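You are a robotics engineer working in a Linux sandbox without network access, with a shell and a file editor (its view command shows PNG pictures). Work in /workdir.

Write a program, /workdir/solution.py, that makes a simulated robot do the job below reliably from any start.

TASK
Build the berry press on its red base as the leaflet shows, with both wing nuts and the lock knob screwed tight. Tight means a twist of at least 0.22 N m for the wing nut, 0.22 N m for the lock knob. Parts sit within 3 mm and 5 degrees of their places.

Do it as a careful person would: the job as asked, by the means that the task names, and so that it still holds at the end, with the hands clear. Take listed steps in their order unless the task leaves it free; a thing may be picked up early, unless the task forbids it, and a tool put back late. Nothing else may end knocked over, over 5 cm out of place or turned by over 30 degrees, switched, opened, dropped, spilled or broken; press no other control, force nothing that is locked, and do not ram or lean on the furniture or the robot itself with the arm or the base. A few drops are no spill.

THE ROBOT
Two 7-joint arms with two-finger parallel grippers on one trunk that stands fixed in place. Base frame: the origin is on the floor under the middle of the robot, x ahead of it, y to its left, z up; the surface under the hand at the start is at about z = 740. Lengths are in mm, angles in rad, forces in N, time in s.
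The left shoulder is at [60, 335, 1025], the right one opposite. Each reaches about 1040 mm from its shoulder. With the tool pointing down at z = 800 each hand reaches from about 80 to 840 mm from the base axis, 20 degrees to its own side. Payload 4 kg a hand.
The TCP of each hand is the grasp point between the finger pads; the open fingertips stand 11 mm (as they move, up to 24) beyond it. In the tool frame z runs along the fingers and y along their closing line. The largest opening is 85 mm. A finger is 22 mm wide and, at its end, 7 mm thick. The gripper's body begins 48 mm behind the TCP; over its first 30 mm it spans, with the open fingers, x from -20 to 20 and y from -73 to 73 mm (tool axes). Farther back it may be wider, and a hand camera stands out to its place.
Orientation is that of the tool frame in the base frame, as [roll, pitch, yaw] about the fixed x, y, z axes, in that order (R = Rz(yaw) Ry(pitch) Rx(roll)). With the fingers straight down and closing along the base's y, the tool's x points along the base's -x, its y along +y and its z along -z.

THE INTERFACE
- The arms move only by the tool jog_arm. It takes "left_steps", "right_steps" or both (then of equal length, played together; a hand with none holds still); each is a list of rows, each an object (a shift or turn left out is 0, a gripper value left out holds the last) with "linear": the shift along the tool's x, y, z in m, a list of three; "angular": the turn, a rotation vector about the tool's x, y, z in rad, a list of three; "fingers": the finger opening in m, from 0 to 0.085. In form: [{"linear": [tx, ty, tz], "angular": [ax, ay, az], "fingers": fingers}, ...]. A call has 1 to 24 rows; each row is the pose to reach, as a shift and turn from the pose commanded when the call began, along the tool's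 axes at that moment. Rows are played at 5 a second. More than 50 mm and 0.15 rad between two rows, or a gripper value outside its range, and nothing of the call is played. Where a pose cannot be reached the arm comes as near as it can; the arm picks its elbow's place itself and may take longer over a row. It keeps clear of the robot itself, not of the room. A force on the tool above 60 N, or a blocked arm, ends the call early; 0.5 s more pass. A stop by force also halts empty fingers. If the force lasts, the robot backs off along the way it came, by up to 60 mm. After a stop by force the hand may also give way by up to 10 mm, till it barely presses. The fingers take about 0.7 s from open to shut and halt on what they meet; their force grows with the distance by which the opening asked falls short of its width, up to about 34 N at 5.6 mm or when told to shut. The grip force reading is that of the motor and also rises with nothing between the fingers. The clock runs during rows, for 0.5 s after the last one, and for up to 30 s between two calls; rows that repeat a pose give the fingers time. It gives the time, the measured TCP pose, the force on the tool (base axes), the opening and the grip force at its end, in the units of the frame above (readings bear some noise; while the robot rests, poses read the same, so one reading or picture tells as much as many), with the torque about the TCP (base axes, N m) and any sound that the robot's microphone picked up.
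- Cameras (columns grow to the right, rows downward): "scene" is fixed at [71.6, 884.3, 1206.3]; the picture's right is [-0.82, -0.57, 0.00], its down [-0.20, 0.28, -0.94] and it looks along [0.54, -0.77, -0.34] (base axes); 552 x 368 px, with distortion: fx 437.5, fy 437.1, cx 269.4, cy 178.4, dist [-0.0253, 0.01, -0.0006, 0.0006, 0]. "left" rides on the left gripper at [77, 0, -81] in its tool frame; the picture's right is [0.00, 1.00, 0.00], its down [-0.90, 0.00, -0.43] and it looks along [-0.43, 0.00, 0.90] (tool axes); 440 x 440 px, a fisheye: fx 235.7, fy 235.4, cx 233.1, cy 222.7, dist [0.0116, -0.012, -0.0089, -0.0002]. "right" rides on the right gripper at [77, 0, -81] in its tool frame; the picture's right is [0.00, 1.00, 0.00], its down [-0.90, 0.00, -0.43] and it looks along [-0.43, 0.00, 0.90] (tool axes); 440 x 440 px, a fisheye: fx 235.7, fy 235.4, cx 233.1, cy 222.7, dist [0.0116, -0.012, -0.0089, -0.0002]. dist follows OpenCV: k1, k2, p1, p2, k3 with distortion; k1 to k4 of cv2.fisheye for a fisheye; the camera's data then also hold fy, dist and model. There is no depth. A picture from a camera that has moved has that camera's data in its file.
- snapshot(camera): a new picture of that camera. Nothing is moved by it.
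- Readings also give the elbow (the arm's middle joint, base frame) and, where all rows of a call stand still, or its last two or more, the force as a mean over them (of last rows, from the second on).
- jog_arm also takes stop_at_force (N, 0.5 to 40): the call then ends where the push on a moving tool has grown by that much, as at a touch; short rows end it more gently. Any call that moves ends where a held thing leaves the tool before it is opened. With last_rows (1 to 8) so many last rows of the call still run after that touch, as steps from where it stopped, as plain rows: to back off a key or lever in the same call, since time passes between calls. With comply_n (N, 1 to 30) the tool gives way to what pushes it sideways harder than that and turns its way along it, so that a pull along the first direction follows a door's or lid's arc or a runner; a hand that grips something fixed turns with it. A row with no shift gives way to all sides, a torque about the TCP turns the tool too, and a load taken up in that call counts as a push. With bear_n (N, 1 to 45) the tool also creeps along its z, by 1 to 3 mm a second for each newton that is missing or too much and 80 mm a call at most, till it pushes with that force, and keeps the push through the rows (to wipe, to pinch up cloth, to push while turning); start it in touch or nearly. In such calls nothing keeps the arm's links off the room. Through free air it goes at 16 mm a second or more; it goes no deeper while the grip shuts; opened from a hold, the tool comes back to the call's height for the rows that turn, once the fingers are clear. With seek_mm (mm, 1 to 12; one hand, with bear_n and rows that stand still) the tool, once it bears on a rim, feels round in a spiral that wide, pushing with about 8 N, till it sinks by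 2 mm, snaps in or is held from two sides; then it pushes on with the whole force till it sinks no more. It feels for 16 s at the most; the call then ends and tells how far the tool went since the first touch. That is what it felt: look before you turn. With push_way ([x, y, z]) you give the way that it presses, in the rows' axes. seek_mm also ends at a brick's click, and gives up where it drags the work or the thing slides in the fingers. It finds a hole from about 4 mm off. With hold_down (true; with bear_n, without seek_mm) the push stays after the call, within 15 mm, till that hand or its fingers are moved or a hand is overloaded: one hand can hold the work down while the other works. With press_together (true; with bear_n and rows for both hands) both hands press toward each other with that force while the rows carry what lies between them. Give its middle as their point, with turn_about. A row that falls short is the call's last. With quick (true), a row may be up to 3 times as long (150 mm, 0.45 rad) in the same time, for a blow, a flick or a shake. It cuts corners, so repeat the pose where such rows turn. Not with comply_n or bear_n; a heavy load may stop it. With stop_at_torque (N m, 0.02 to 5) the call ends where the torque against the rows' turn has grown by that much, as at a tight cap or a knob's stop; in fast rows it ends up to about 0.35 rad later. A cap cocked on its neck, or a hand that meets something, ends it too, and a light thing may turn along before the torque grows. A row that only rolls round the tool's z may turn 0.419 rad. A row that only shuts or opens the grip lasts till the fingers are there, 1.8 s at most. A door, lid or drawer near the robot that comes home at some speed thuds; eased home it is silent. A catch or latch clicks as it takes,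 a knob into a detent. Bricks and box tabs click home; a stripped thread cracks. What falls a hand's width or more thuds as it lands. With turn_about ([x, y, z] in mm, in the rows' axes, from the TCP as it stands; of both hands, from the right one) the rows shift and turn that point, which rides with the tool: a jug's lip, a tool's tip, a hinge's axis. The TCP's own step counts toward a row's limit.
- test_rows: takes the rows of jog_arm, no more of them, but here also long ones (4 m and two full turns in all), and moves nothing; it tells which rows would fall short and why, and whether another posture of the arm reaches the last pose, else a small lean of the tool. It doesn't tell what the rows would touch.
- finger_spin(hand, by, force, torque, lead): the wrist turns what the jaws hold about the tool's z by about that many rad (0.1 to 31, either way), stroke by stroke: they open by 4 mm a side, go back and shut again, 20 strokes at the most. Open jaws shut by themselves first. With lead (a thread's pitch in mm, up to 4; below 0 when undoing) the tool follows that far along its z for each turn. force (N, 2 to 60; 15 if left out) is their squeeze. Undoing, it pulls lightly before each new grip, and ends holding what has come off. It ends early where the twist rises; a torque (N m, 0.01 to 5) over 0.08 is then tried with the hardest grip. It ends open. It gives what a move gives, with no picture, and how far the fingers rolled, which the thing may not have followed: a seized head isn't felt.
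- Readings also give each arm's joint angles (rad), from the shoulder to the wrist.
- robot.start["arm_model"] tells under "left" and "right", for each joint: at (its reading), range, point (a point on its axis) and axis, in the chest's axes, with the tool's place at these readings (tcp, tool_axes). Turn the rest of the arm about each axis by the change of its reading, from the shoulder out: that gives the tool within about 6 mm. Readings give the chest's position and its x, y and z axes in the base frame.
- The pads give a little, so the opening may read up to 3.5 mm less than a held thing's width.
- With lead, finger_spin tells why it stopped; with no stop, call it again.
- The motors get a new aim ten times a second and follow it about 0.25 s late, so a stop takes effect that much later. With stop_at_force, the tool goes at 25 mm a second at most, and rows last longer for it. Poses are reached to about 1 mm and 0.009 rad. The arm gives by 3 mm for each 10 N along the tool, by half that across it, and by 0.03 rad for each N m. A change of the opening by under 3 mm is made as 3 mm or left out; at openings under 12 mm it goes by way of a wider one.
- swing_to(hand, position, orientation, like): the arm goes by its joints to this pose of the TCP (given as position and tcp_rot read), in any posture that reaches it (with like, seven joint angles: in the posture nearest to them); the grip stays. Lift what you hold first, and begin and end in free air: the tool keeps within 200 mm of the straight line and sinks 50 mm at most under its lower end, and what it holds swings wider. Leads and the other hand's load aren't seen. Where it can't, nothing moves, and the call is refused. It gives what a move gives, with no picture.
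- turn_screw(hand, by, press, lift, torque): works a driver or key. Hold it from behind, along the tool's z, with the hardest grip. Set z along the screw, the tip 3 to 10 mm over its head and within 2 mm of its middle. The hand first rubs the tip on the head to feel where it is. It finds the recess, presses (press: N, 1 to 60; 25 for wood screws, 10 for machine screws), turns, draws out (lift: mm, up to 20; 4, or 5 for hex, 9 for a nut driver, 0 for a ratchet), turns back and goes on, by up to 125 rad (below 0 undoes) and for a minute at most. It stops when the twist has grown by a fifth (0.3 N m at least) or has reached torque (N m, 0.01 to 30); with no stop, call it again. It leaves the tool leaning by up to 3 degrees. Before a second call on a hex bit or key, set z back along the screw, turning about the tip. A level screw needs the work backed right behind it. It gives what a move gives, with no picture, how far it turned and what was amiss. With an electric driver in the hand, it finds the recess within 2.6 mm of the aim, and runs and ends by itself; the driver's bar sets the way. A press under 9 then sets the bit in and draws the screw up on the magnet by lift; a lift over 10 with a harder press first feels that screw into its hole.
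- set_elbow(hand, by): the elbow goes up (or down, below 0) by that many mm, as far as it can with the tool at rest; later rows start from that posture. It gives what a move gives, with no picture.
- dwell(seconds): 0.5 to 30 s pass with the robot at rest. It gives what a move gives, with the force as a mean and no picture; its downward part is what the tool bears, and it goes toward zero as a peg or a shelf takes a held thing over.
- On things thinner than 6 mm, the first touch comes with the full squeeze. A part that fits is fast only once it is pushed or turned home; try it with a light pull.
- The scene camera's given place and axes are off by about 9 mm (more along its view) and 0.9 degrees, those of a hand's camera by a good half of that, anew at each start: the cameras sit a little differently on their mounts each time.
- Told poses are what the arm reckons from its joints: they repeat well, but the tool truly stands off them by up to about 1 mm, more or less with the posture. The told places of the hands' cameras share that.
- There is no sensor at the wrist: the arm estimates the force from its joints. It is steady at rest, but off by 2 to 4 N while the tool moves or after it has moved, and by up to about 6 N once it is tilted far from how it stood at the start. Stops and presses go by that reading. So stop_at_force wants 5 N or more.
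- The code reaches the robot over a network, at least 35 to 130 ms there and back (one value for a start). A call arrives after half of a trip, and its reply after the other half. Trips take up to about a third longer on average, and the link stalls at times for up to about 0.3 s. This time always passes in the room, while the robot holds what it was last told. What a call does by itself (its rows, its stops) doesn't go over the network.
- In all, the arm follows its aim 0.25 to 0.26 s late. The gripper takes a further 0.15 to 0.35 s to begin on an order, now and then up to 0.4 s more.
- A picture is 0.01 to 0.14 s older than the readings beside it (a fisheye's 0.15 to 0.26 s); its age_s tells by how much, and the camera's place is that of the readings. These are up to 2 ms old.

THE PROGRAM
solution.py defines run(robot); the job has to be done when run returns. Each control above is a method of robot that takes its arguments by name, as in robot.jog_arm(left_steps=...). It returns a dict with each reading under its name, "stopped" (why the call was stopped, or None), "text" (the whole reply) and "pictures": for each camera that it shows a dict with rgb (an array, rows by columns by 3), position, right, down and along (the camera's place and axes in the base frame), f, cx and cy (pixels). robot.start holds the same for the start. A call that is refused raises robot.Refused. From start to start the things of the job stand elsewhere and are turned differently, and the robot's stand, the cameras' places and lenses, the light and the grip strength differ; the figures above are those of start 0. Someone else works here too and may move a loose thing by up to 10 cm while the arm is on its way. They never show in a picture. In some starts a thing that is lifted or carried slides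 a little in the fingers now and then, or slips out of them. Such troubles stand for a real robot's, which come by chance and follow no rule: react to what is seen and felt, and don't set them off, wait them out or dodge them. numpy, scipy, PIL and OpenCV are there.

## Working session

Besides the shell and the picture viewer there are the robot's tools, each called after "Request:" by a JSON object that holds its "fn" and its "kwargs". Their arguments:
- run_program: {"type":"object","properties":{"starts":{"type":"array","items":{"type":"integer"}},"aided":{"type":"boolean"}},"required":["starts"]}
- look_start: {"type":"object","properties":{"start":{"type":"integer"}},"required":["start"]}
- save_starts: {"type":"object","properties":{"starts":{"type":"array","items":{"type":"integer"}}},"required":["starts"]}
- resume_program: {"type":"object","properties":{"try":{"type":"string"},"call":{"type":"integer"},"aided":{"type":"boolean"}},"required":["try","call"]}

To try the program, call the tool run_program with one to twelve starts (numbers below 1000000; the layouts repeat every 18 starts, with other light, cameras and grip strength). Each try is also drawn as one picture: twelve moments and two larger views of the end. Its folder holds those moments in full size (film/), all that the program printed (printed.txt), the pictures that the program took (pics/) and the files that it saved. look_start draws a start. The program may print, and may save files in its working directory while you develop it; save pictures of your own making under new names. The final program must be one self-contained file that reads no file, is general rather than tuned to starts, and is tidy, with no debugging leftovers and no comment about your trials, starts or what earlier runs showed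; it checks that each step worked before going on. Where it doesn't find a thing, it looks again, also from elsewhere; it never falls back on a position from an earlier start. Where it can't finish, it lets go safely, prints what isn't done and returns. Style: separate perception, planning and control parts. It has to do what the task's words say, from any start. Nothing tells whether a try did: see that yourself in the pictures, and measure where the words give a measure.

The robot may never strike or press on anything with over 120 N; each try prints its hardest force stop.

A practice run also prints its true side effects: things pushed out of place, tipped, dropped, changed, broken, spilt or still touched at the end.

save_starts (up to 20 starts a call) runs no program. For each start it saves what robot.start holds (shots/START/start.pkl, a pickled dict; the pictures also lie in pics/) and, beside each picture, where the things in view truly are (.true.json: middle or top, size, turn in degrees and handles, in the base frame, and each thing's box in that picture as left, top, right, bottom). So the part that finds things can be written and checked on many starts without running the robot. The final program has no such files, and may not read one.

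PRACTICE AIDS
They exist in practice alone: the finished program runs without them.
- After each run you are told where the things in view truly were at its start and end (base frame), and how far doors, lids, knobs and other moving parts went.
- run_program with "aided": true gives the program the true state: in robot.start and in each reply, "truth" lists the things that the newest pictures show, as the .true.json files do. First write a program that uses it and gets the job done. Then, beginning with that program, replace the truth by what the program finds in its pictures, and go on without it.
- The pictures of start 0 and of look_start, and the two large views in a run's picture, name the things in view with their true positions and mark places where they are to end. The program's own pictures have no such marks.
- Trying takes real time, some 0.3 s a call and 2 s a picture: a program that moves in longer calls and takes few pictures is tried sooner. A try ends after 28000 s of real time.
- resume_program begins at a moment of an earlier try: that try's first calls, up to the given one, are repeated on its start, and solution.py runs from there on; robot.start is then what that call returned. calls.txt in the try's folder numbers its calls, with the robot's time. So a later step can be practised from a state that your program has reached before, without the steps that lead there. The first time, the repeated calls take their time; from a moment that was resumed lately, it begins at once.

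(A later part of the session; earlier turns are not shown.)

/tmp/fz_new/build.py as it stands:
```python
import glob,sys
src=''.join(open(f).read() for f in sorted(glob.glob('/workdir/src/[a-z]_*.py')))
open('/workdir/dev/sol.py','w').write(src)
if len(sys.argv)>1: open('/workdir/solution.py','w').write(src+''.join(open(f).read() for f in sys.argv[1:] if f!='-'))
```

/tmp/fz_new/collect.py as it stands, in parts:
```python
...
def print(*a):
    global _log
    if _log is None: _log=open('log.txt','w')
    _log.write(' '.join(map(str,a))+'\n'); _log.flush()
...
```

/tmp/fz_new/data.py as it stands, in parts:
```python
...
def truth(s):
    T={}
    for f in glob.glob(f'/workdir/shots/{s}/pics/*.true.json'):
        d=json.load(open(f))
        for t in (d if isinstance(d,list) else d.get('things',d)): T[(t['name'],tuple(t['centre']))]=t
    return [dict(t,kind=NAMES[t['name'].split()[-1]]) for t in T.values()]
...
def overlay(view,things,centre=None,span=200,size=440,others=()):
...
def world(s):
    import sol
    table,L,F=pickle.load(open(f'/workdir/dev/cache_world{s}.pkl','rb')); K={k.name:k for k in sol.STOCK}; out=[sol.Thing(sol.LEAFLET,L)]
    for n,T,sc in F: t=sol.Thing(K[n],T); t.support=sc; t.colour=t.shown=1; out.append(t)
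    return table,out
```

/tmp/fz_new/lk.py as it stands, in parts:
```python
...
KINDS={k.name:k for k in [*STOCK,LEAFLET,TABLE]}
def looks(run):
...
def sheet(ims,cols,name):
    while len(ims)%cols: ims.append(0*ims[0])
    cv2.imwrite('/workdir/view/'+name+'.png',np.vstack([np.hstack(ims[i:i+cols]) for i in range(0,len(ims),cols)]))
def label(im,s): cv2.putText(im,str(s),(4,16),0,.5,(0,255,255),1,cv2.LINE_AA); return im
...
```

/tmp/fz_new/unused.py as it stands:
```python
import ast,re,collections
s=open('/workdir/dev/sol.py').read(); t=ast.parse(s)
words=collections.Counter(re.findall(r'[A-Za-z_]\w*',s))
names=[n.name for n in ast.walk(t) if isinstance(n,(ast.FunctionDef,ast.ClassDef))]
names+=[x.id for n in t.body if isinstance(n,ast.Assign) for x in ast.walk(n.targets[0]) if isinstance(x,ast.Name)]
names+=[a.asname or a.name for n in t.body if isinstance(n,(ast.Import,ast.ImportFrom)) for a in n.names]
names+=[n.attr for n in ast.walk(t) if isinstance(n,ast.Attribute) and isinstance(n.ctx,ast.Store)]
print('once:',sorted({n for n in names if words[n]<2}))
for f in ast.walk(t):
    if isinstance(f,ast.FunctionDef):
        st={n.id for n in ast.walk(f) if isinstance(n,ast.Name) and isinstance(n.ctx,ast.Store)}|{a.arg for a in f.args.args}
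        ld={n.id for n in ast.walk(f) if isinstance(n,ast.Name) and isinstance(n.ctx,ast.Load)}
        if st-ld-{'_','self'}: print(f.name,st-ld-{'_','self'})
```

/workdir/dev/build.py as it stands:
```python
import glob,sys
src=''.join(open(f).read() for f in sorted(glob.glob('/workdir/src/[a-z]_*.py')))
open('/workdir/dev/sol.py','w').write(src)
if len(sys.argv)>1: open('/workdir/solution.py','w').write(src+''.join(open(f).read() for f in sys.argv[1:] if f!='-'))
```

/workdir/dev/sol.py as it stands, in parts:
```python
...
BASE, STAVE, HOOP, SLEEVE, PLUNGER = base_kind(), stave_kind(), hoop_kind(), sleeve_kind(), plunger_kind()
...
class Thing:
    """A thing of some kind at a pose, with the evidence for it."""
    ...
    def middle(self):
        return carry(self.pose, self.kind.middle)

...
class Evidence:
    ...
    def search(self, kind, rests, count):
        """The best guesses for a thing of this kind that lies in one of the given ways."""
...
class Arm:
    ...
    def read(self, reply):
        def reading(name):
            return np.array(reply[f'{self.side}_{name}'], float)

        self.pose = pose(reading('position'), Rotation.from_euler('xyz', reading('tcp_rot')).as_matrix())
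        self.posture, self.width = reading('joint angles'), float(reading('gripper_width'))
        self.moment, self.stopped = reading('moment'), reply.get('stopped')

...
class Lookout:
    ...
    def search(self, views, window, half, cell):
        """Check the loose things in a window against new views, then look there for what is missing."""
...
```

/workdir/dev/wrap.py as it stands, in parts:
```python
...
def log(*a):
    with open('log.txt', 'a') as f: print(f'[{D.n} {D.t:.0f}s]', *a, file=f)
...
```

```bash
cd /workdir; sed -n 105,182p runs/025_start4039/log.txt | cut -c1-190; dev/cl.sh 025_start4039 434 450 200; cat src/e_control.py | sed -n 1,135p
```

```text
[422 638s]  press support 0.67 shown 0.46 moved [ 0.  -1.  -0.3] at [624.9  69.6]
[428 644s]  in hand support 0.81 shown 0.72 moved [-0.  -0.1  0.1] turn [ 0. -0.  0.] no truth
[428 644s]  release at [624.   70.  893.6] tool tilt 0 F [0.0, -0.1, -0.7]
[434 650s]  on seat support 0.82 shown 0.91 views 1 misfit 0.55 moved [-0.6 -0.1 -1.5] no truth
[434 650s] STATE hoop cpu 51
[434 650s] FETCH sleeve at [ 710.2 -143.7  802.5] right tilt 12 w 4.6 cost 1.6 direct True moves 2 [0. 0. 3.]
[439 660s]  confirm moved 0.3 turn 0.0 no truth
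[447 672s] MISHAP the sleeve did not come up
[448 673s] SEARCH NEAR [ 709.9 -143.3  866. ]
[457 686s]  missing {}
[457 686s] FETCH sleeve at [ 769.4 -267.8  786.5] left tilt 55 w 4.6 cost 4.8 direct False moves 2 [0. 0. 3.]
[464 705s]  confirm moved 0.4 turn 0.5 no truth
[474 716s]  in hand support 0.20 shown 0.82 moved [ 0.1  1.5 -0.8] turn [-0.4  0.2  0.3] no truth
[474 716s] SET DOWN
[478 726s]  in hand support 0.50 shown 0.78 moved [ 0.6 -0.6 -6.1] turn [ 3.8 -0.2 -2.8] no truth
[480 730s]  release at [519.7 295.2 804.5] tool tilt 36 F [-0.3, 0.3, 0.8]
[486 736s]  confirm moved 7.5 turn 0.5 no truth
[486 736s] FETCH sleeve at [522.8 302.1 802.5] left tilt 0 w 4.6 cost 0.2 direct True moves 2 [0. 0. 3.]
[490 742s]  confirm moved 1.1 turn 0.6 no truth
[498 753s] MISHAP the sleeve did not come up
[499 755s] SEARCH NEAR [521.1 300.8 866.1]
[509 771s]  missing {}
[509 771s] FETCH sleeve at [505.5 301.5 802.5] left tilt 0 w 4.6 cost 0.2 direct True moves 2 [0. 0. 3.]
[513 781s] MISHAP the sleeve is not where it was
[513 781s] SEARCH NEAR [505.5 301.5 802.5]
[522 793s]  missing {}
[522 793s] FETCH sleeve at [521.1 286.3 802.5] left tilt 0 w 4.6 cost 0.2 direct True moves 2 [0. 0. 3.]
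[526 798s]  confirm moved 1.0 turn 2.3 no truth
[536 810s]  in hand support 0.53 shown 0.77 moved [-1.1  0.3  0.5] turn [-0.4  0.3  0. ] no truth
[540 816s]  in hand support 0.63 shown 0.78 moved [0.3 0.6 0.1] turn [-0.4  0.2  0. ] no truth
[540 816s]  press support 0.63 shown 0.32 moved [ 0.2  0.2 -0.8] at [625.   69.8]
[545 837s]  SEEK 4 it sank and bears again, or is
[546 854s]  SEEK 4 
[549 856s]  in hand support 0.49 shown 0.54 moved [ 4.9 -1.9 -8.7] turn [ 3.6  3.7 -1. ] no truth
[553 861s]  in hand support 0.64 shown 0.73 moved [-3.5  1.5  7.6] turn [-3.3 -2.3  0.1] no truth
[553 861s]  press support 0.62 shown 0.33 moved [ 0.1  0.1 -0.5] at [625.1  69.9]
[558 888s]  SEEK 6 
[561 890s]  in hand support 0.47 shown 0.54 moved [ 0.9 -0.3 -1. ] turn [ 0.2  0.4 -0. ] no truth
[565 896s]  in hand support 0.60 shown 0.77 moved [ 0.2 -0.  -0.9] turn [-0.2  0.4  0. ] no truth
[565 896s]  press support 0.66 shown 0.34 moved [-0.1 -0.4 -1. ] at [625.   69.5]
[570 923s]  SEEK 8 
[573 925s]  in hand support 0.57 shown 0.54 moved [ 4.8 -0.4 -1.9] turn [0.5 5.3 0.1] no truth
[574 928s] MISHAP the sleeve does not go in
[575 930s] SET DOWN
[579 938s]  in hand support 0.57 shown 0.76 moved [-1.4  0.2  1.3] turn [ 0.1 -0.7 -0. ] no truth
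[581 941s]  release at [519.8 295.3 802.6] tool tilt 7 F [0.0, 0.8, 0.4]
[587 947s]  confirm moved 0.4 turn 2.5 no truth
[587 947s] FETCH sleeve at [519.8 294.7 802.5] left tilt 0 w 4.6 cost 0.2 direct True moves 2 [0. 0. 3.]
[591 952s]  confirm moved 0.8 turn 2.8 no truth
[601 962s]  in hand support 0.56 shown 0.81 moved [-0.5  1.3  1.5] turn [ 0.4  0.4 -0. ] no truth
[605 969s]  in hand support 0.59 shown 0.81 moved [ 0.3 -0.6  0.4] turn [ 0.5  0.2 -0. ] no truth
[605 969s]  press support 0.63 shown 0.24 moved [ 0.6  0.2 -0.4] at [625.6  69.7]
[610 995s]  SEEK 4 
[613 998s]  in hand support 0.58 shown 0.59 moved [ 2.6  0.1 -2.9] turn [-1.   1.4  0. ] no truth
[617 1003s]  in hand support 0.60 shown 0.78 moved [ 0.  -0.4  0.7] turn [ 0.2  0.1 -0. ] no truth
[617 1003s]  press support 0.65 shown 0.25 moved [-0.4  0.1 -0.6] at [625.2  69.8]
[622 1030s]  SEEK 6 
[625 1032s]  in hand support 0.64 shown 0.60 moved [ 1.7  1.6 -3.5] turn [-1.7  1.9 -0.1] no truth
[629 1037s]  in hand support 0.52 shown 0.77 moved [-0.1 -1.2  1.8] turn [ 1.1 -0.2 -0.1] no truth
[629 1037s]  press support 0.64 shown 0.23 moved [ 0.2 -0.1 -0.3] at [625.4  69.7]
[634 1061s]  SEEK 8 it sank and bears again, or is
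[635 1078s]  SEEK 8 
[638 1080s]  in hand support 0.58 shown 0.53 moved [-7.3  1.5 -2.9] turn [ 0.1 -7.  -0.2] no truth
[639 1084s] MISHAP the sleeve does not go in
[640 1085s] SET DOWN
[644 1092s]  in hand support 0.51 shown 0.82 moved [ 2.2 -1.9  8. ] turn [ 1.8  2.6 -0.1] no truth
[646 1095s]  release at [520.2 295.2 802.1] tool tilt 2 F [-0.4, 1.2, -0.6]
[652 1101s]  confirm moved 1.8 turn 1.5 no truth
[652 1101s] FETCH sleeve at [520.6 296.8 802.5] left tilt 0 w 4.6 cost 0.2 direct True moves 2 [0. 0. 3.]
[656 1109s]  confirm moved 0.9 turn 0.3 no truth
[666 1120s]  in hand support 0.67 shown 0.77 moved [-1.2  0.8  0.7] turn [-0.2 -0.1  0. ] no truth
[671 1131s]  in hand support 0.60 shown 0.77 moved [-0.  -0.7 -0.3] turn [0.6 0.1 0. ] no truth
[671 1131s]  press support 0.62 shown 0.23 moved [-0.1  0.2 -0.2] at [625.3  69.9]
[678 1143s]  in hand support 0.63 shown 0.54 moved [ 0.2 -0.2  0.1] turn [ 0.2  0.  -0. ] no truth
[678 1143s]  release at [625.4  69.6 847. ] tool tilt 1 F [-1.5, 0.5, -0.8]
[684 1150s]  on seat support 0.81 shown 0.66 views 1 misfit 0.62 moved [-1.1 -1.  -1.6] no truth
[684 1150s] STATE sleeve cpu 71
[684 1150s] FETCH plunger at [ 691.1 -293.1  804. ] right tilt 12 w 31 cost 0.4 direct True moves 2 [0. 0. 3.]
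434 650.0 dwell {seconds: 0.5} 
435 654.6 l 16 p[188.7 544.8 1095.6] F[-0.3 0 1.3] M[0.1, -0.23, -0.08] w30.8/0.1 q7 0.93 
436 658.3 r 12 p[704 -192.7 951.9] F[-1.4 1.1 -0.6] M[-0.15, -0.35, -0.17] w16.8/0.1 q7 0.017 
437 659.4 dwell {seconds: 0.5} 
439 660.5 dwell {seconds: 0.5} 
440 662.0 r 1 p[710.9 -188.8 923.3] F[-1.4 0.3 -0.8] M[-0.08, -0.35, -0.2] w16.8/0.0 q7 0.007 
441 664.1 {force: 12} r 1 p[718.5 -187.5 885.8] F[-1.4 0.2 1] M[-0.15, -0.13, -0.17] w16.8/0.1 q7 0.01 
442 665.1 {force: 12} r 2 p[719.7 -187.4 880.2] F[-1.3 0.7 0.7] M[-0.09, -0.2, -0.23] w16.8/0.0 q7 -0.002 
443 666.6 r 2 p[719.7 -187.3 880.5] F[-1.4 0.9 1] M[-0.1, -0.21, -0.23] w4.4/27.8 q7 -0.002 
444 667.6 r 2 p[719.7 -187.3 880.5] F[-1.4 0.9 1.1] M[-0.08, -0.19, -0.23] w4.4/27.7 q7 -0.002 
445 668.9 {force: 25} r 4 p[720.5 -188 895.5] F[-1.3 0.4 -2.5] M[-0.06, -0.16, -0.19] w4.4/28.3 q7 0.002 
446 670.0 r 2 p[719.1 -186.6 943.6] F[-0.9 0.2 -1.4] M[-0.09, -0.22, -0.24] w0.0/24.9 q7 0.01 stopped in row 2 (right hand): the held thing left the tool; the commanded pose is now the measured one
447 671.6 dwell {seconds: 1} 
448 673.1 dwell {seconds: 1} 
449 674.4 r 3 p[721.2 -170.6 954.4] F[-0.9 0.6 -0.1] M[-0.12, -0.14, -0.27] w85.2/0.0 q7 -0.286 
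450 675.4 dwell {seconds: 0.5} 


# ======================================================================================
# Control: the arms, their travel through the room, and looking around
# ======================================================================================

class Mishap(Exception):
    """A step went wrong; it can be tried again."""


class Load:
    """A thing in a hand: its pose in the tool frame, the width that is held, the opening that frees it,
    and the tool's pose when it was taken."""

    def __init__(self, kind, held, width, opening, taken_at):
        self.kind, self.held, self.width, self.opening, self.taken_at = kind, held, width, opening, taken_at

    @property
    def grasp(self):
        return Grasps([inverse(self.held)], [self.width], [self.opening], [0.0])


class Arm:
    """One arm: its readings, its camera, and what it holds. Moves start from the measured pose."""

    def __init__(self, robot, side):
        self.robot, self.side, self.chain = robot, side, Chain(robot.start, side)
        self.mount, self.gain = CAMERA, np.ones(3)
        self.load, self.parked = None, False
        self.read(robot.start)

    def read(self, reply):
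        def reading(name):
            return np.array(reply[f'{self.side}_{name}'], float)

        self.pose = pose(reading('position'), Rotation.from_euler('xyz', reading('tcp_rot')).as_matrix())
        self.posture, self.width = reading('joint angles'), float(reading('gripper_width'))
        self.moment, self.stopped = reading('moment'), reply.get('stopped')

    @property
    def load_points(self):
        if not self.load:
            return np.zeros((0, 3))
        skin = self.load.kind.skin
        return carry(self.load.held, skin[::len(skin) // 200 + 1])

    @property
    def carried(self):
        return Thing(self.load.kind, self.pose @ self.load.held)

    @property
    def holds(self):
        return bool(self.load) and self.width > 0.4 * self.load.width

    def jog(self, moves, fingers=None, **options):
        """One call of rows, given as poses in the tool frame; tells whether it ran to its end."""
        rows = [{'linear': (T[:3, 3] / 1000).tolist(), 'angular': turn_between(np.eye(4), T).tolist()} for T in moves]
        for row in rows if fingers is not None else ():
            row['fingers'] = float(min(fingers, 85)) / 1000
        try:
            self.read(self.robot.jog_arm(**{f'{self.side}_steps': rows}, **options))
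        except self.robot.Refused as refusal:
            raise Mishap(f'the move was refused ({refusal})') from None
        return not self.stopped

    def play(self, path, fingers=None, **options):
        """Jog through the poses; tells whether the hand got to the last one."""
        for part in np.array_split(path, (len(path) + 23) // 24) if len(path) else ():
            if not self.jog(inverse(self.pose) @ part, fingers, **options):
                return False
            if norm((self.pose - part[-1])[:3, 3]) > 6.5:
                return False
        return True

    def go(self, goal, step=STEP, **options):
        return self.play(stepped([self.pose, goal], step, TURN), **options)

    def roll(self, angle, step=ROLL, **options):
        """Turn the hand about its fingers' axis."""
        angles = np.linspace(0, angle, int(abs(angle) / step) + 2)[1:]
        return self.jog([pose(turn=Z * a) for a in angles], **options)

    def grip(self, width):
        for _ in range(3):
            before = self.width
            self.jog([np.eye(4)] * 2, width)
            if abs(self.width - width) < 2 or abs(self.width - before) < 1:
                break

    def seek(self, radius):
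        """Press the load down and feel round for the hole that it belongs in."""
        self.jog([np.eye(4)] * 3, bear_n=8, seek_mm=radius, push_way=(-Z @ self.pose[:3, :3]).tolist())

    def swing(self, goal, posture, halvings=3):
        """Go to a pose by the joints, in shorter legs where that is refused; tells whether the hand got there."""
        R = goal[:3, :3]
        angles = [np.arctan2(R[2, 1], R[2, 2]), np.arctan2(-R[2, 0], np.hypot(R[0, 0], R[1, 0])), np.arctan2(R[1, 0], R[0, 0])]
        try:
            self.read(self.robot.swing_to(hand=self.side, position=goal[:3, 3].tolist(), orientation=[float(a) for a in angles],
                                          like=posture.tolist()))
        except self.robot.Refused as refusal:
            self.stopped, half = str(refusal), (self.posture + posture) / 2
            legs = (self.chain.forward(half[None])[0][0], half), (goal, posture)
            return halvings > 0 and all(self.swing(*leg, halvings - 1) for leg in legs)
        return not self.stopped

    def rest(self, seconds=0.5):
        self.read(self.robot.dwell(seconds=seconds))

    def picture(self):
        self.rest()
        return self.robot.snapshot(camera=self.side)['pictures'][self.side]

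    def view_of(self, picture, tool, width):
        view = View(picture, camera_pose(picture, tool, self.mount), [(round(width), tool)])
        view.gain = self.gain
        return view

    def look(self):
        return self.view_of(self.picture(), self.pose, self.width)


class Crew:
    """Both arms; one works while the other is parked."""

    def __init__(self, robot):
        self.arms = [Arm(robot, side) for side in SIDES]
        self.room = Room(guess_table(robot.start['pictures'].values()), self.arms)

    def travel(self, arm, goal, posture, onward=(), fingers=None):
        for other in self.arms:
            if other is not arm:
                self.park(other)
        arm.parked = False
        self.follow(arm, goal, posture, onward, fingers)
```

```bash
cd /workdir; dev/cl.sh 025_start4039 540 575 260; cd dev; cat > r26.py <<'EOF'
from lk import *
ims=[]
for L in [L for L in looks('025_start4039') if L['call'] in (540,549,553,561,565,573,605,613,617,625,671,678)]:
    kind=KINDS[L['load'][0]]; T=L['tool']@L['load'][1]
    h=[t for t in L['things'] if t.kind is HOOP]
    ims.append(label(overlay(L['view'],[Thing(kind,T)]+h,size=330),L['call']))
sheet(ims,4,'a')
EOF
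python3 r26.py; grep -n "SEATS = " -A12 ../src/d_planning.py; sed -n '/^class Seat/,/^SEATS/p' ../src/d_planning.py
```

```text
540 815.5 dwell {seconds: 0.5} 
541 816.7 {force: 20} l 1 p[585.2 90.7 1045.7] F[-0.6 0 0.3] M[0.17, 0.02, -0.22] w4.0/28.2 q7 1.562 
542 818.7 {force: 10} l 7 p[585.9 91.5 1032.8] F[-0.7 1 -0.2] M[-0.18, -0.11, -0.17] w4.0/27.9 q7 1.56 
543 822.0 {force: 10} l 14 p[586.1 91.1 977.7] F[0.3 1.1 0.2] M[-0.21, 0.11, -0.15] w4.0/28.0 q7 1.557 
544 825.2 {force: 10} l 14 p[586 91.6 941.4] F[-0.8 0.3 1.3] M[0.09, -0.13, -0.22] w4.0/28.0 q7 1.555 stopped in row 13 (left hand): the force on the tool changed by as much as was asked; the commanded pose now l
545 836.7 {bear_n: 8, seek_mm: 4, push_way: [0.0, 0.02, 1.0]} l 3 p[579.4 95.7 936.6] F[0.6 0.4 1.5] M[-0.02, 0.07, -0.25] w4.4/28.1 q7 1.536 stopped in row 3 (left hand): it sank and bears again, or is held from two sides; the commanded pose is now th
546 853.8 {bear_n: 8, seek_mm: 4, push_way: [-0.01, 0.03, 1.0]} l 3 p[575.2 99.7 931.4] F[-0.1 0.6 6.9] M[-0.32, -0.15, -0.12] w4.4/27.9 q7 1.503 
547 854.9 dwell {seconds: 0.5} 
549 856.0 dwell {seconds: 0.5} 
550 859.1 l 11 p[575.1 99.9 1035.5] F[0.2 1.1 -1.7] M[-0.12, 0.05, -0.37] w4.0/28.0 q7 1.522 
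551 860.1 dwell {seconds: 0.5} 
553 861.3 dwell {seconds: 0.5} 
554 862.9 {force: 20} l 3 p[586.2 90.5 1045.1] F[-0.2 0.9 -0.8] M[-0.21, -0.03, -0.19] w4.0/27.2 q7 1.578 
555 864.8 {force: 10} l 7 p[586.1 91.9 1031.8] F[-0.7 -0.1 -0.7] M[-0.01, -0.03, -0.28] w4.0/27.7 q7 1.564 
556 868.2 {force: 10} l 14 p[585.8 92.4 975.7] F[-0.9 0.7 -1] M[0.07, -0.23, -0.1] w4.0/28.0 q7 1.552 
557 871.0 {force: 10} l 13 p[585.9 91.7 943.3] F[0.3 1.1 0.4] M[-0.05, 0.05, -0.2] w4.0/27.3 q7 1.531 stopped in row 11 (left hand): the force on the tool changed by as much as was asked; the commanded pose now l
558 888.2 {bear_n: 8, seek_mm: 6, push_way: [0.03, 0.01, 1.0]} l 3 p[583.3 88.2 940.6] F[-0.4 2.3 7.6] M[-0.03, -0.02, -0.26] w4.0/27.8 q7 1.491 
559 889.3 dwell {seconds: 0.5} 
561 890.4 dwell {seconds: 0.5} 
562 893.7 l 12 p[582.3 87.4 1044.5] F[-0.3 0.3 -1.3] M[-0.08, -0.13, -0.21] w4.0/27.6 q7 1.525 
563 894.8 dwell {seconds: 0.5} 
565 895.9 dwell {seconds: 0.5} 
566 897.3 {force: 20} l 1 p[586.2 91.2 1042.8] F[-0.7 0.1 -0.8] M[-0.02, -0.1, -0.3] w4.0/28.3 q7 1.562 
567 899.3 {force: 10} l 7 p[586.4 91.4 1029.8] F[-0.4 -0.1 0.2] M[-0.01, -0.15, -0.16] w4.0/27.6 q7 1.56 
568 902.7 {force: 10} l 14 p[585.8 92.3 975.7] F[-0.5 0.6 0.5] M[-0.04, -0.21, -0.26] w4.0/28.1 q7 1.531 
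569 905.8 {force: 10} l 14 p[586.3 91.6 939.9] F[0 1.2 -1.6] M[-0.21, 0.01, -0.34] w4.0/28.1 q7 1.524 stopped in row 13 (left hand): the force on the tool changed by as much as was asked; the commanded pose now l
570 922.9 {bear_n: 8, seek_mm: 8, push_way: [0.04, 0.01, 1.0]} l 3 p[585.2 94.2 936.3] F[0.4 1.6 5.3] M[-0.16, -0.14, -0.06] w4.0/27.7 q7 1.463 
571 924.0 dwell {seconds: 0.5} 
573 925.1 dwell {seconds: 0.5} 
574 928.4 l 12 p[584.7 92.6 1042.9] F[-0.8 -0.5 -1] M[0.13, -0.05, -0.17] w4.0/28.1 q7 1.504 
575 930.0 dwell {seconds: 1} 
261:SEATS = {STAVE: Seat(BASE, 97.5, 23, (13, 15.5), 128), HOOP: Seat(BASE, 136, 19, (7, 10)), SLEEVE: Seat(BASE, 40, 119, (5, 9)),
262-         PLUNGER: Seat(BASE, 40, 125, (1,)), CROSSBAR: Seat(BASE, BAR_HEIGHT, 28, (1,)), NUT: Seat(BASE, 213.75, 4.25, (0.5,)),
263-         HANDLE: Seat(CROSSBAR, 70, 29, (1,)), KNOB: Seat(CROSSBAR, 95.5, 3.5, (0.5,))}
264-PARTS = list(SEATS)
265-
266-
267-def seats_of(kind, carrier):
268-    if kind is STAVE:
269-        spots = [pose(turn=Z * k * np.pi / 4) @ pose(X * SLOT_RADIUS) for k in range(8)]
270-    elif kind is NUT:
271-        spots = [pose(X * x, Z * k * np.pi / 8) for x in (POST_X, -POST_X) for k in range(8)]
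272-    else:
273-        spots = [np.eye(4)]
class Seat:
    """Where a part goes: `on` what, how high over that thing's origin, how far above this it first
    meets the press (`entry`) and is clear of it all round, and where the hand may let go (the first is best)."""

    def __init__(self, on, height, entry, releases, clear=None):
        self.on, self.height, self.entry, self.releases = on, height, entry, releases
        self.clear = clear or entry + HOVER

    def places(self, seats, costs):
        """The poses in which to let go over these seats, their costs, and the rise from there to the hover."""
        places = np.concatenate([shifted(seats, Z * release) for release in self.releases])
        return places, np.concatenate([costs + k for k in range(len(self.releases))]), self.clear - self.releases[0]


SEATS = {STAVE: Seat(BASE, 97.5, 23, (13, 15.5), 128), HOOP: Seat(BASE, 136, 19, (7, 10)), SLEEVE: Seat(BASE, 40, 119, (5, 9)),
```

View /workdir/view/a.png

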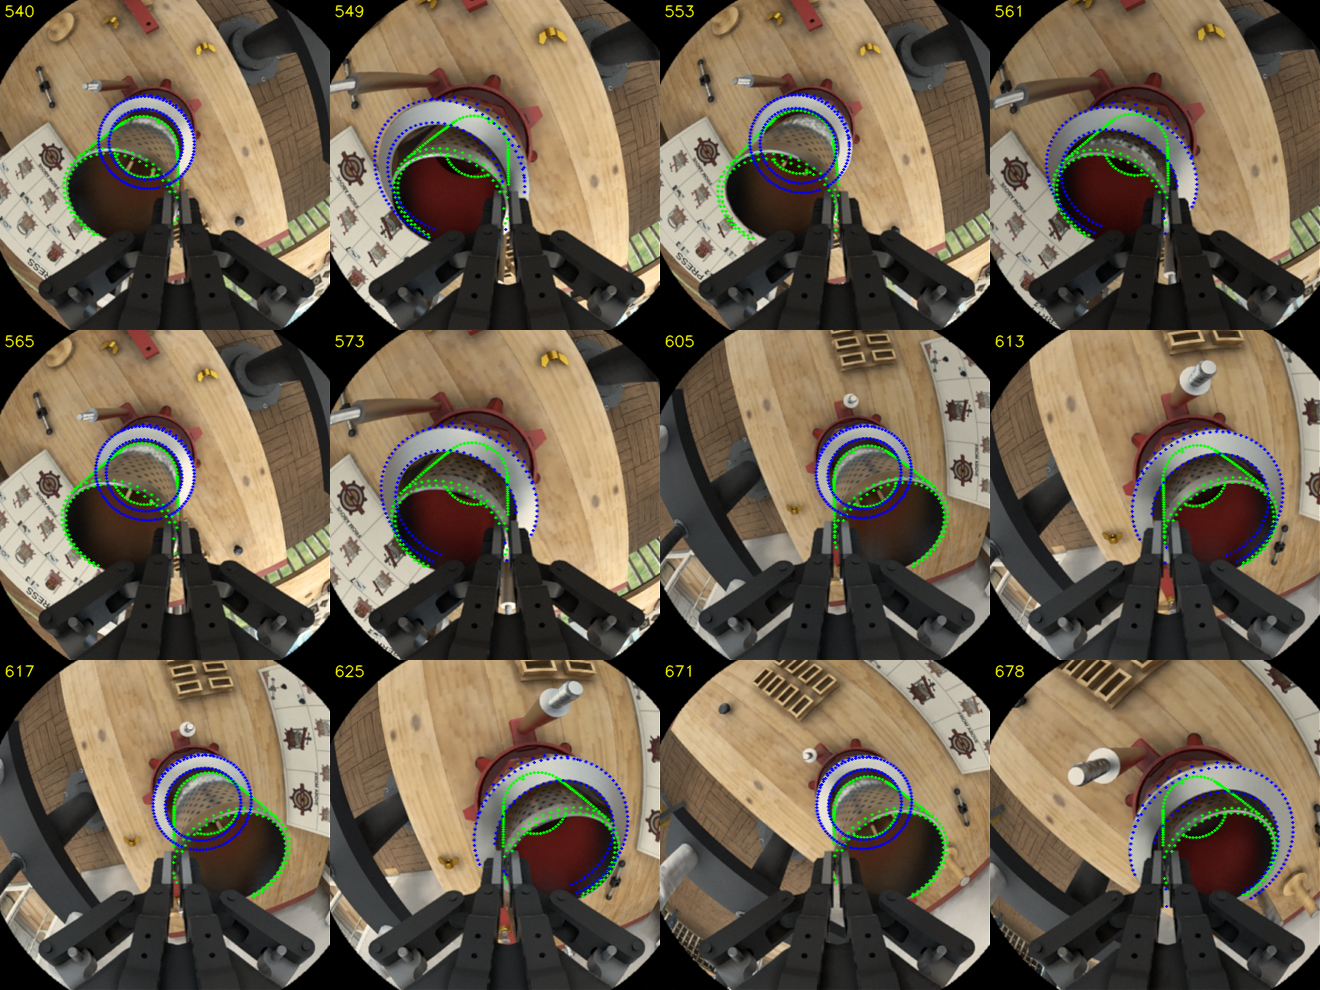

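```bash
cd /workdir; python3 - <<'EOF'
import glob,re,collections
stat=collections.defaultdict(list)
for f in sorted(glob.glob('runs/02[45]_start*/log.txt')+glob.glob('runs/01[78]_start*/log.txt')):
    cur=None; seeks=[]
    for l in open(f):
        m=re.search(r'FETCH (.*?) at',l)
        if m: cur=m.group(1)
        m=re.search(r'SEEK (\d)',l)
        if m: seeks.append(m.group(1)+('s' if 'sank' in l else ''))
        m=re.search(r'STATE (\w+( \w+)?) cpu',l)
        if m:
            stat[m.group(1)].append((f.split('/')[1][1:3]+'/'+f.split('/')[1][-4:],','.join(seeks))); seeks=[]
for k,v in stat.items():
    print(k,len(v),'with seek',sum(bool(s) for _,s in v)); print('   ',' '.join(f'{r}:{s}' for r,s in v if s and s!='4s'), '| only 4s:',sum(s=='4s' for _,s in v))
EOF
cat runs/02[45]_start*/log.txt | grep MISHAP | sed 's/.*MISHAP//' | sort | uniq -c | sort -rn
```

```text
survey 48 with seek 0
     | only 4s: 0
stave 381 with seek 28
    17/3019:4,6s 17/3021:6s,8 17/3039:4 17/3039:6s 18/3057:4 18/3058:4 24/4017:4,6s 24/4018:4s,6s 24/4020:4 24/4026:6,8 24/4026:4s,6s 25/4032:4,6,8s 25/4034:4,6s,6s 25/4042:4 | only 4s: 14
hoop 45 with seek 0
     | only 4s: 0
sleeve 45 with seek 5
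    18/3074:4 24/4018:4 25/4032:4 25/4039:4s,4,6,8,4,6,8s,8 25/4054:4 | only 4s: 0
plunger 45 with seek 1
    25/4036:4,4,6,8s | only 4s: 0
crossbar 44 with seek 3
    18/3052:4s,6s 24/4020:4 | only 4s: 1
wing nut 87 with seek 2
     | only 4s: 2
handle 42 with seek 5
    17/3021:4 25/4032:4s,4s,6s,6s,8s,8 | only 4s: 3
lock knob 41 with seek 2
     | only 4s: 2
      4  the stave did not come up
      4  the grasp of the stave failed
      3  the stave is not where it was
      3  the plunger has swung in the hand
      3  halted on the way (None)
      2  the sleeve does not go in
      2  the sleeve did not come up
      2  the handle is not seated
      2  the handle does not go in
      2  something is in the way at the stave
      1  the wing nut needs another grasp
      1  the wing nut is not where it was
      1  the wing nut is not seated
      1  the wing nut is not screwed home
      1  the stave has slipped out
      1  the stave does not go in
      1  the sleeve is not where it was
      1  the plunger does not go in
      1  the handle has slipped out
      1  the handle did not come up
      1  the grasp of the wing nut failed
      1  the grasp of the plunger failed
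      1  halted on the way (stopped in row 8 (right hand): the held thing left the tool; the commanded pose is now the measured one)
      1  halted on the way (stopped in row 6 (right hand): the held thing left the tool; the commanded pose is now the measured one)
      1  halted on the way (stopped in row 12 (right hand): the held thing left the tool; the commanded pose is now the measured one)
      1  halted on the way (stopped in row 12 (left hand): the held thing left the tool; the commanded pose is now the measured one)
      1  halted on the way (stopped (right hand): the held thing left the tool; the commanded pose is now the measured one)
      1  halted on the way (it found no way there; nothing moved)
```

```bash
cd /workdir; grep -n "FETCH handle" runs/025_start4032/log.txt | head -1; awk '/FETCH handle/{p=1} p' runs/025_start4032/log.txt | head -60 | cut -c1-170; grep -l "handle is not seated\|handle does not go\|plunger has swung" runs/02[45]_start*/log.txt
```

```text
182:[820 1393s] FETCH handle at [ 627.2 -237.6  749.3] right tilt 24 w 23.0 cost 1.1 direct True moves 2 [0. 0. 3.]
[820 1393s] FETCH handle at [ 627.2 -237.6  749.3] right tilt 24 w 23.0 cost 1.1 direct True moves 2 [0. 0. 3.]
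[829 1409s]  confirm moved 1.4 turn 0.1 no truth
[839 1420s]  in hand support 0.60 shown 0.83 moved [-0.1  0.5  0.8] turn [-0.5 -0.2  0.3] no truth
[843 1426s]  in hand support 0.56 shown 0.74 moved [-3.8 -1.1  1.3] turn [  4.6 -16.7   1.9] no truth
[843 1426s]  press support 0.56 shown 0.67 moved [ 0.8  0.5 -1.2] at [630.   11.8]
[847 1436s]  SEEK 4  it sank and bears again, or i
[848 1444s]  SEEK 4  it sank and bears again, or i
[851 1447s]  in hand support 0.57 shown 0.74 moved [ 0.1 -0.2 -0.3] turn [ 0.1  0.  -0.1] no truth
[855 1450s]  in hand support 0.59 shown 0.74 moved [ 0.   0.1 -0.2] turn [ 0.1 -0.  -0. ] no truth
[855 1450s]  press support 0.46 shown 0.28 moved [-0.1  0.2 -0.2] at [629.9  12. ]
[859 1460s]  SEEK 6  it sank and bears again, or i
[860 1472s]  SEEK 6  it sank and bears again, or i
[863 1474s]  in hand support 0.59 shown 0.74 moved [ 0.1 -0.2 -0.2] turn [-0.   0.   0.1] no truth
[867 1478s]  in hand support 0.60 shown 0.74 moved [ 0.1  0.1 -0.1] turn [ 0.  0. -0.] no truth
[867 1478s]  press support 0.46 shown 0.27 moved [-0.2 -0.3 -0.6] at [629.7  11.7]
[871 1487s]  SEEK 8  it sank and bears again, or i
[872 1505s]  SEEK 8 
[875 1507s]  in hand support 0.57 shown 0.74 moved [ 0.6  0.3 -0. ] turn [-0.1  0.   0. ] no truth
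[875 1507s]  release at [629.2  10.3 995.5] tool tilt 42 F [-0.7, 5.3, 5.2]
[881 1514s]  on seat support 0.67 shown 0.98 views 1 misfit 0.18 moved [ 0.5 -0.1 -0.4] no truth
[881 1514s] STATE handle cpu 90
[881 1514s] FETCH lock knob at [489.8 409.1 753.8] left tilt 24 w 29 cost 1.1 direct True moves 2 [0. 0. 3.]
[886 1524s]  confirm moved 0.9 turn 0.0 no truth
[896 1536s]  in hand support 0.56 shown 0.83 moved [-0.1  0.7 -1.1] turn [ 0.2 -0.9 -0.1] no truth
[900 1544s]  in hand support 0.58 shown 0.83 moved [-0.1 -0.   0.6] turn [ 0.1  0.  -0. ] no truth
[900 1544s]  press support 0.53 shown 0.99 moved [ 0.5  0.8 -0.4] at [630.3  12.5]
[905 1549s]  in hand support 0.55 shown 0.85 moved [ 0.2 -0.   0.5] turn [ 0.  0. -0.] no truth
[905 1549s]  release at [ 630.4   12.6 1023.1] tool tilt 23 F [-0.7, -0.8, 3.8]
[911 1555s]  on seat support 0.59 shown 1.00 views 1 misfit 0.50 moved [ 0.2 -1.  -1.3] no truth
[911 1555s] TWIST ('left', 12, array([ 0.5,  0.7,  0. ,  0.9,  0. ,  1.3, -0.1]))
[915 1563s]  press support 0.61 shown 0.89 moved [-0.4 -0.7 -1.6] at [629.9  11.8]
[1036 1828s]  turns 6.6
[1039 1831s]  press support 0.61 shown 0.83 moved [-0.4  0.1 -1.1] at [629.5  11.9]
[1039 1831s]  on thread score 0.67 shown 1.00 moved [-0.3  0.3 -8.1] no truth
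[1039 1831s] STATE lock knob cpu 92
[1040 1835s] END cpu 92
runs/024_start4018/log.txt
runs/025_start4036/log.txt
runs/025_start4054/log.txt
```

```bash
cd /workdir/dev; python3 build.py; python3 unused.py; awk 'length>150' ../src/*.py | wc -l; (timeout 500 python3 dry.py 1 2>&1 | tail -3 & timeout 500 python3 dry.py 10 2>&1 | tail -3; wait); cd ..; python3 dev/build.py dev/wrap.py
```

```text
once: ['__add__', '__bool__', '__getitem__', '__len__']
0
1 shots 9 survey 36s total 960s cpu 189 swings 0 short 0 stave:r52/w36/c-0.9>38 stave:l29/w36/c2.4>60 stave:l20/w36/c2.4>70 stave:l20/w36/c3.3>70T stave:r0/w12/c0.5>0 stave:l20/w36/c4.3>70T stave:l10/w12/c-3.0>10 stave:l20/w36/c3.3>70T stave:r20/w12/c0.4>20 stave:l20/w36/c4.0>70T stave:r10/w12/c0.9>10 stave:l20/w36/c4.0>70T stave:l30/w12/c0.6>30 hoop:l0/w19/c5.4>0T hoop:l0/w19/c5.4>0T hoop:l0/w19/c5.4>0T hoop:l0/w19/c5.4>0T hoop:l0/w19/c5.4>0T hoop:l0/w19/c5.4>0T hoop:l0/w19/c5.4>0T hoop:l0/w19/c5.4>0T hoop:l0/w19/c5.4>0T hoop:l0/w19/c5.4>0T hoop:l0/w19/c5.4>0T hoop:l0/w19/c5.4>0T hoop:l0/w19/c5.4>0T hoop:l0/w19/c5.4>0T hoop:l0/w19/c5.4>0T hoop:l0/w19/c5.4>0T hoop:l0/w19/c5.4>0T hoop:l0/w19/c5.4>0T hoop:l0/w19/c5.4>0T hoop:l0/w19/c5.5>0T hoop:l0/w19/c5.7>0T hoop:l0/w19/c5.7>0T hoop:l12/w19/c5.8>12T hoop:l24/w19/c6.3>24T STUCK a hoop could not be fitted
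10 shots 9 survey 35s total 935s cpu 213 swings 21 short 0 stave:r30/w36/c-0.1>60 stave:r40/w12/c0.5>40 stave:r20/w36/c2.0>70 stave:r30/w36/c3.6>60T stave:r0/w12/c-4.1>0 stave:r30/w36/c3.7>60T stave:r0/w12/c-4.1>0 stave:r10/w36/c4.1>80T stave:r0/w12/c-4.2>0 stave:r33/w36/c4.9>60T stave:r0/w12/c-4.2>0 SHOVEtave[ 907. -381.][  0. 108.]t34 stave:r30/w36/c3.5>60T stave:r30/w12/c-3.0>30 hoop:r0/w19/c5.4>0T hoop:r0/w19/c5.4>0T hoop:r0/w19/c5.4>0T hoop:r0/w19/c5.4>0T hoop:r0/w19/c5.4>0T hoop:r0/w19/c5.4>0T hoop:r0/w19/c5.4>0T hoop:r0/w19/c5.4>0T hoop:r0/w19/c5.4>0T hoop:r0/w19/c5.4>0T hoop:r0/w19/c5.4>0T hoop:r0/w19/c5.4>0T hoop:r0/w19/c5.4>0T hoop:r0/w19/c5.4>0T hoop:r0/w19/c5.4>0T hoop:r0/w19/c5.4>0T hoop:r0/w19/c5.4>0T hoop:r0/w19/c5.4>0T hoop:r0/w19/c5.4>0T hoop:r0/w19/c5.4>0T hoop:r0/w19/c5.5>0T hoop:r0/w19/c5.5>0T hoop:r0/w19/c5.7>0T hoop:r0/w19/c5.8>0T STUCK a hoop could not be fitted
```

```bash
cd /workdir/dev; cat dry.py; diff <(python3 - <<'EOF'
print(open('/workdir/dev/solution_v9.py').read())
EOF
) sol.py
```

```text
from data import *
import sol,os
from sol import *
cv2.setNumThreads(1); import warnings; warnings.simplefilter('ignore')
VERB=os.environ.get('V')
class Fake:
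    class Refused(Exception): pass
    def __init__(s,st):
        s.start=st; s.ch={k:Chain(st,k) for k in SIDES}; s.q={k:s.ch[k].told.copy() for k in SIDES}; s.T={k:s.ch[k].forward(s.q[k][None])[0][0] for k in SIDES}; s.w={k:85 for k in SIDES}; s.t=0; s.hold=0; s.swings=0; s.short=0
    def reply(s):
        r={'stopped':None}
        for k in SIDES:
            r[k+'_position']=s.T[k][:3,3]; r[k+'_tcp_rot']=Rotation.from_matrix(s.T[k][:3,:3]).as_euler('xyz'); r[k+'_joint angles']=s.q[k]; r[k+'_gripper_width']=s.w[k]; r[k+'_contact_force']=r[k+'_moment']=[0,0,0]
        return r
    def jog_arm(s,left_steps=None,right_steps=None,**kw):
        k='left' if left_steps else 'right'; rows=left_steps or right_steps
        P=[s.T[k]]+[s.T[k]@pose(np.array(r['linear'])*1000,r['angular']) for r in rows]
        for a,b in zip(P,P[1:]): assert norm((a-b)[:3,3])<50 and norm(turn_between(a,b))<.42
        Q=s.ch[k].track(s.q[k],np.array(P))
        if Q is None: s.short+=1; print('   SHORT',P[-1][:3,3],s.q[k])
        else: s.q[k]=Q[-1]; s.T[k]=P[-1]
        if 'fingers' in rows[-1]: s.w[k]=rows[-1]['fingers']*1000 or s.hold
        s.t+=.6+sum(max(.2,norm((a-b)[:3,3])/25*('stop_at_force' in kw)) for a,b in zip(P,P[1:])); return s.reply()
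    def swing_to(s,hand,position,orientation,like):
        T=pose(position,Rotation.from_euler('xyz',orientation).as_matrix()); c=s.ch[hand]; q=np.array(like)
        for _ in range(8):
            F,p,a=(x[0] for x in c.forward(q[None])); J=np.hstack([np.cross(a,F[:3,3]-p)/1000,a]).T; q=q+J.T@np.linalg.solve(J@J.T+1e-4*np.eye(6),np.r_[(T-F)[:3,3]/1000,turn_between(F,T)])
        s.t+=1+abs(q-s.q[hand]).max()/.35; s.q[hand]=q; s.T[hand]=T; s.swings+=1; return s.reply()
    def dwell(s,seconds): s.t+=seconds; return s.reply()
    def snapshot(s,camera): return {'pictures':{camera:None}}
Arm.look=lambda s:None
Job.confirm=lambda *a:np.eye(4)
Job.check_load=lambda *a:True
Job.find_on_thread=lambda *a:8
Job.measure_press=lambda s,arm,view,kind:s.the(SEATS[kind].on).pose
Job.check_seated=lambda s,arm,thing,home:None
sol.log=lambda *a:None; sol.vs=lambda *a:''; sol.fit_on_thread=lambda k,T,*a:Thing(k,T)
class D: reply={'text':''}
sol.D=D
obt=Room.best_twist
def bt(s,thing,*a):
    w=obt(s,thing,*a); s.log.append(f'TW{w and w.arm.side[0]}{w and tilt(w.tool)}'); return w
Room.best_twist=bt
owo=Room.way_to_the_open
def wo(s,*a): s.log.append('OPEN'); return owo(s,*a)
Room.way_to_the_open=wo
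osh=Job.shove
def sh(s,p):
    s.log.append(f'SHOVE{p.thing.kind.name[-4:]}{p.thing.middle[:2].round()}{p.moves[-1][:2,3].round()}t{tilt(p.tool)}'); osh(s,p); t=Thing(p.thing.kind,p.end); s.room.things.append(t)
Job.shove=sh
oi=Mishap.__init__
def mi(s,m): CUR[0].log.append('!'+m[:22].replace(' ','_')); oi(s,m)
Mishap.__init__=mi; CUR=[0]
Lookout.search=Lookout.views_of=lambda *a:[]
def tilt(T): return round(np.degrees(np.arccos(np.clip(-T[2,2],-1,1))))
of=Job.fetch
def fetch(s,p):
    p.arm.robot.hold=p.width;  s.log.append(f'{p.thing.kind.name[-5:]}:{p.arm.side[0]}{tilt(p.tool)}/w{p.width:.0f}/c{p.cost:.1f}'+(f'/moves{len(p.moves)}:{norm((p.moves[-1]@p.tool-p.tool)[:2,3]):.0f}' if p.moves[-1][:2,3].any() else '')); of(s,p)
Job.fetch=fetch
orl=Job.release
def rel(s,arm):
    s.log[-1]+=f'>{tilt(arm.pose)}'+('T' if arm.carried.pose[2,3]<775 or arm.load.kind is STAVE and norm((arm.carried.pose-s.the(BASE).pose)[:2,3])>70 else ''); return orl(s,arm)
Job.release=rel
def once(f,static):
    def g(*a):
        next(f(*a)); yield 6, True
    return staticmethod(g) if static else g
Job.fork_strokes=once(Job.fork_strokes,False); Job.grip_strokes=once(Job.grip_strokes,True)
def go(n):
    t0=time.process_time(); R=Fake(start(n)); J=Job(R); J.log=J.room.log=[]; CUR[0]=J; table,W=world(n)
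    J.room.floor=TABLE_Z+235; shots=J.lookout.tour([(*x,365) for x in J.lookout.STATIONS]); J.room.floor=TABLE_Z; ts=R.t
    J.room.table.pose=table; J.room.things=W; V=survey(n)[1]
    for t in W: t.views=nearest_views(V,t.middle); settle(t,J.room.without(t))
    try:
        for kind in PARTS:
            for _ in range(sum(t.kind is kind for t in W)): J.fit(kind)
    except Stuck as e: J.log.append('STUCK '+str(e))
    J.withdraw()
    print(n,'shots',len(shots),f'survey {ts:.0f}s total {R.t:.0f}s cpu {time.process_time()-t0:.0f} swings',R.swings,'short',R.short,' '.join(J.log),flush=True)
if __name__=='__main__':
    for n in map(int,sys.argv[1:]): go(n)
256c256,257
< NUT_ROLL = 0.36  # how far a nut on its side rolls till a wing meets the table
---
> NUT_ROLL, NUT_PITCH = 0.36, 0.58  # how far a nut on its side rolls till one wing meets the table, or tips till both do
> WING_TIPS = np.array([[-21.8, 0, 20.7], [21.8, 0, 20.7]])
365c366
<     return Kind('wing nut', shape, 'brass', core, rests=[*on_side, (0, 0, 0), X * np.pi], twins=[HALF_TURN])
---
>     return Kind('wing nut', shape, 'brass', core, rests=[*on_side, (0, 0, 0), X * np.pi, X * (np.pi / 2 + NUT_PITCH)], twins=[HALF_TURN])
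1051c1052
<     the more so the farther it takes the thing from where it is pinched."""
---
>     the more so the farther it takes the thing from where it is pinched, and not merely by hiding the thing."""
1054c1055
<     needed = max(best.support + 0.08, 0.42)
---
>     needed, in_view = max(best.support + 0.08, 0.42), max(0.9 * best.shown * (best.support > 0.33), 0.3)
1059c1060
<             merit = other.support - 0.012 * max(slid - 5, 0)
---
>             merit = other.support * min(other.shown / in_view, 1) - 0.012 * max(slid - 5, 0)
2198c2199
<         if fresh.score < 0.28:
---
>         if fresh.score < 0.28 and fresh.support < 0.55:
2241c2242
<         if thing.kind is NUT and abs(thing.pose[2, 0]) > 0.2:  # one of its wings lies on the table
---
>         if thing.kind is NUT and pick.width > 40 and carry(thing.pose, WING_TIPS)[:, 2].min() < TABLE_Z + 6:
2664d2664
< 
```

```bash
cd /workdir/dev; grep -n "def world" -A16 data.py; python3 - <<'EOF'
from data import *
for n in (1,10):
    t,W=world(n); print(n,[ (w.kind.name,w.middle.round().tolist()) for w in W if w.kind.name=='stave'], len(tr:=[t for t in truth(n) if t['kind']=='stave']))
EOF
```

```text
35:def world(s):
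36-    import sol
37-    table,L,F=pickle.load(open(f'/workdir/dev/cache_world{s}.pkl','rb')); K={k.name:k for k in sol.STOCK}; out=[sol.Thing(sol.LEAFLET,L)]
38-    for n,T,sc in F: t=sol.Thing(K[n],T); t.support=sc; t.colour=t.shown=1; out.append(t)
39-    return table,out
1 [('stave', [774.0, 441.0, 746.0]), ('stave', [784.0, 185.0, 746.0]), ('stave', [465.0, 455.0, 746.0]), ('stave', [623.0, 538.0, 746.0]), ('stave', [593.0, 418.0, 746.0]), ('stave', [430.0, 110.0, 746.0]), ('stave', [592.0, 162.0, 746.0]), ('stave', [557.0, 229.0, 769.0])] 8
10 [('stave', [880.0, -238.0, 797.0]), ('stave', [799.0, -504.0, 745.0]), ('stave', [645.0, -563.0, 746.0]), ('stave', [907.0, -381.0, 746.0]), ('stave', [679.0, -89.0, 746.0]), ('stave', [465.0, -330.0, 744.0]), ('stave', [605.0, -347.0, 745.0]), ('stave', [773.0, -270.0, 750.0])] 8
```

```bash
cd /workdir/dev; sed -i 's/^Job.check_seated=lambda s,arm,thing,home:None/Job.check_seated=lambda s,arm,thing,home:setattr(thing,"pose",s.the(SEATS[thing.kind].on).pose@home)/' dry.py; (timeout 500 python3 dry.py 1 2>&1 | tail -3 | cut -c400- & timeout 500 python3 dry.py 10 2>&1 | tail -3 | cut -c400-; wait); cd ..; python3 dev/build.py dev/wrap.py
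```

```text
r0/w44/c4.1>90 TWr0 andle:r12/w23/c0.6>12  knob:l24/w29/c1.2>24 TWl12
 ssbar:r15/w10/c1.9>75 g nut:r0/w44/c3.5>90 TWr0 g nut:r0/w44/c3.6>90 TWr0 andle:r0/w23/c-1.1>0  knob:r12/w29/c0.0>12 TWr0
```

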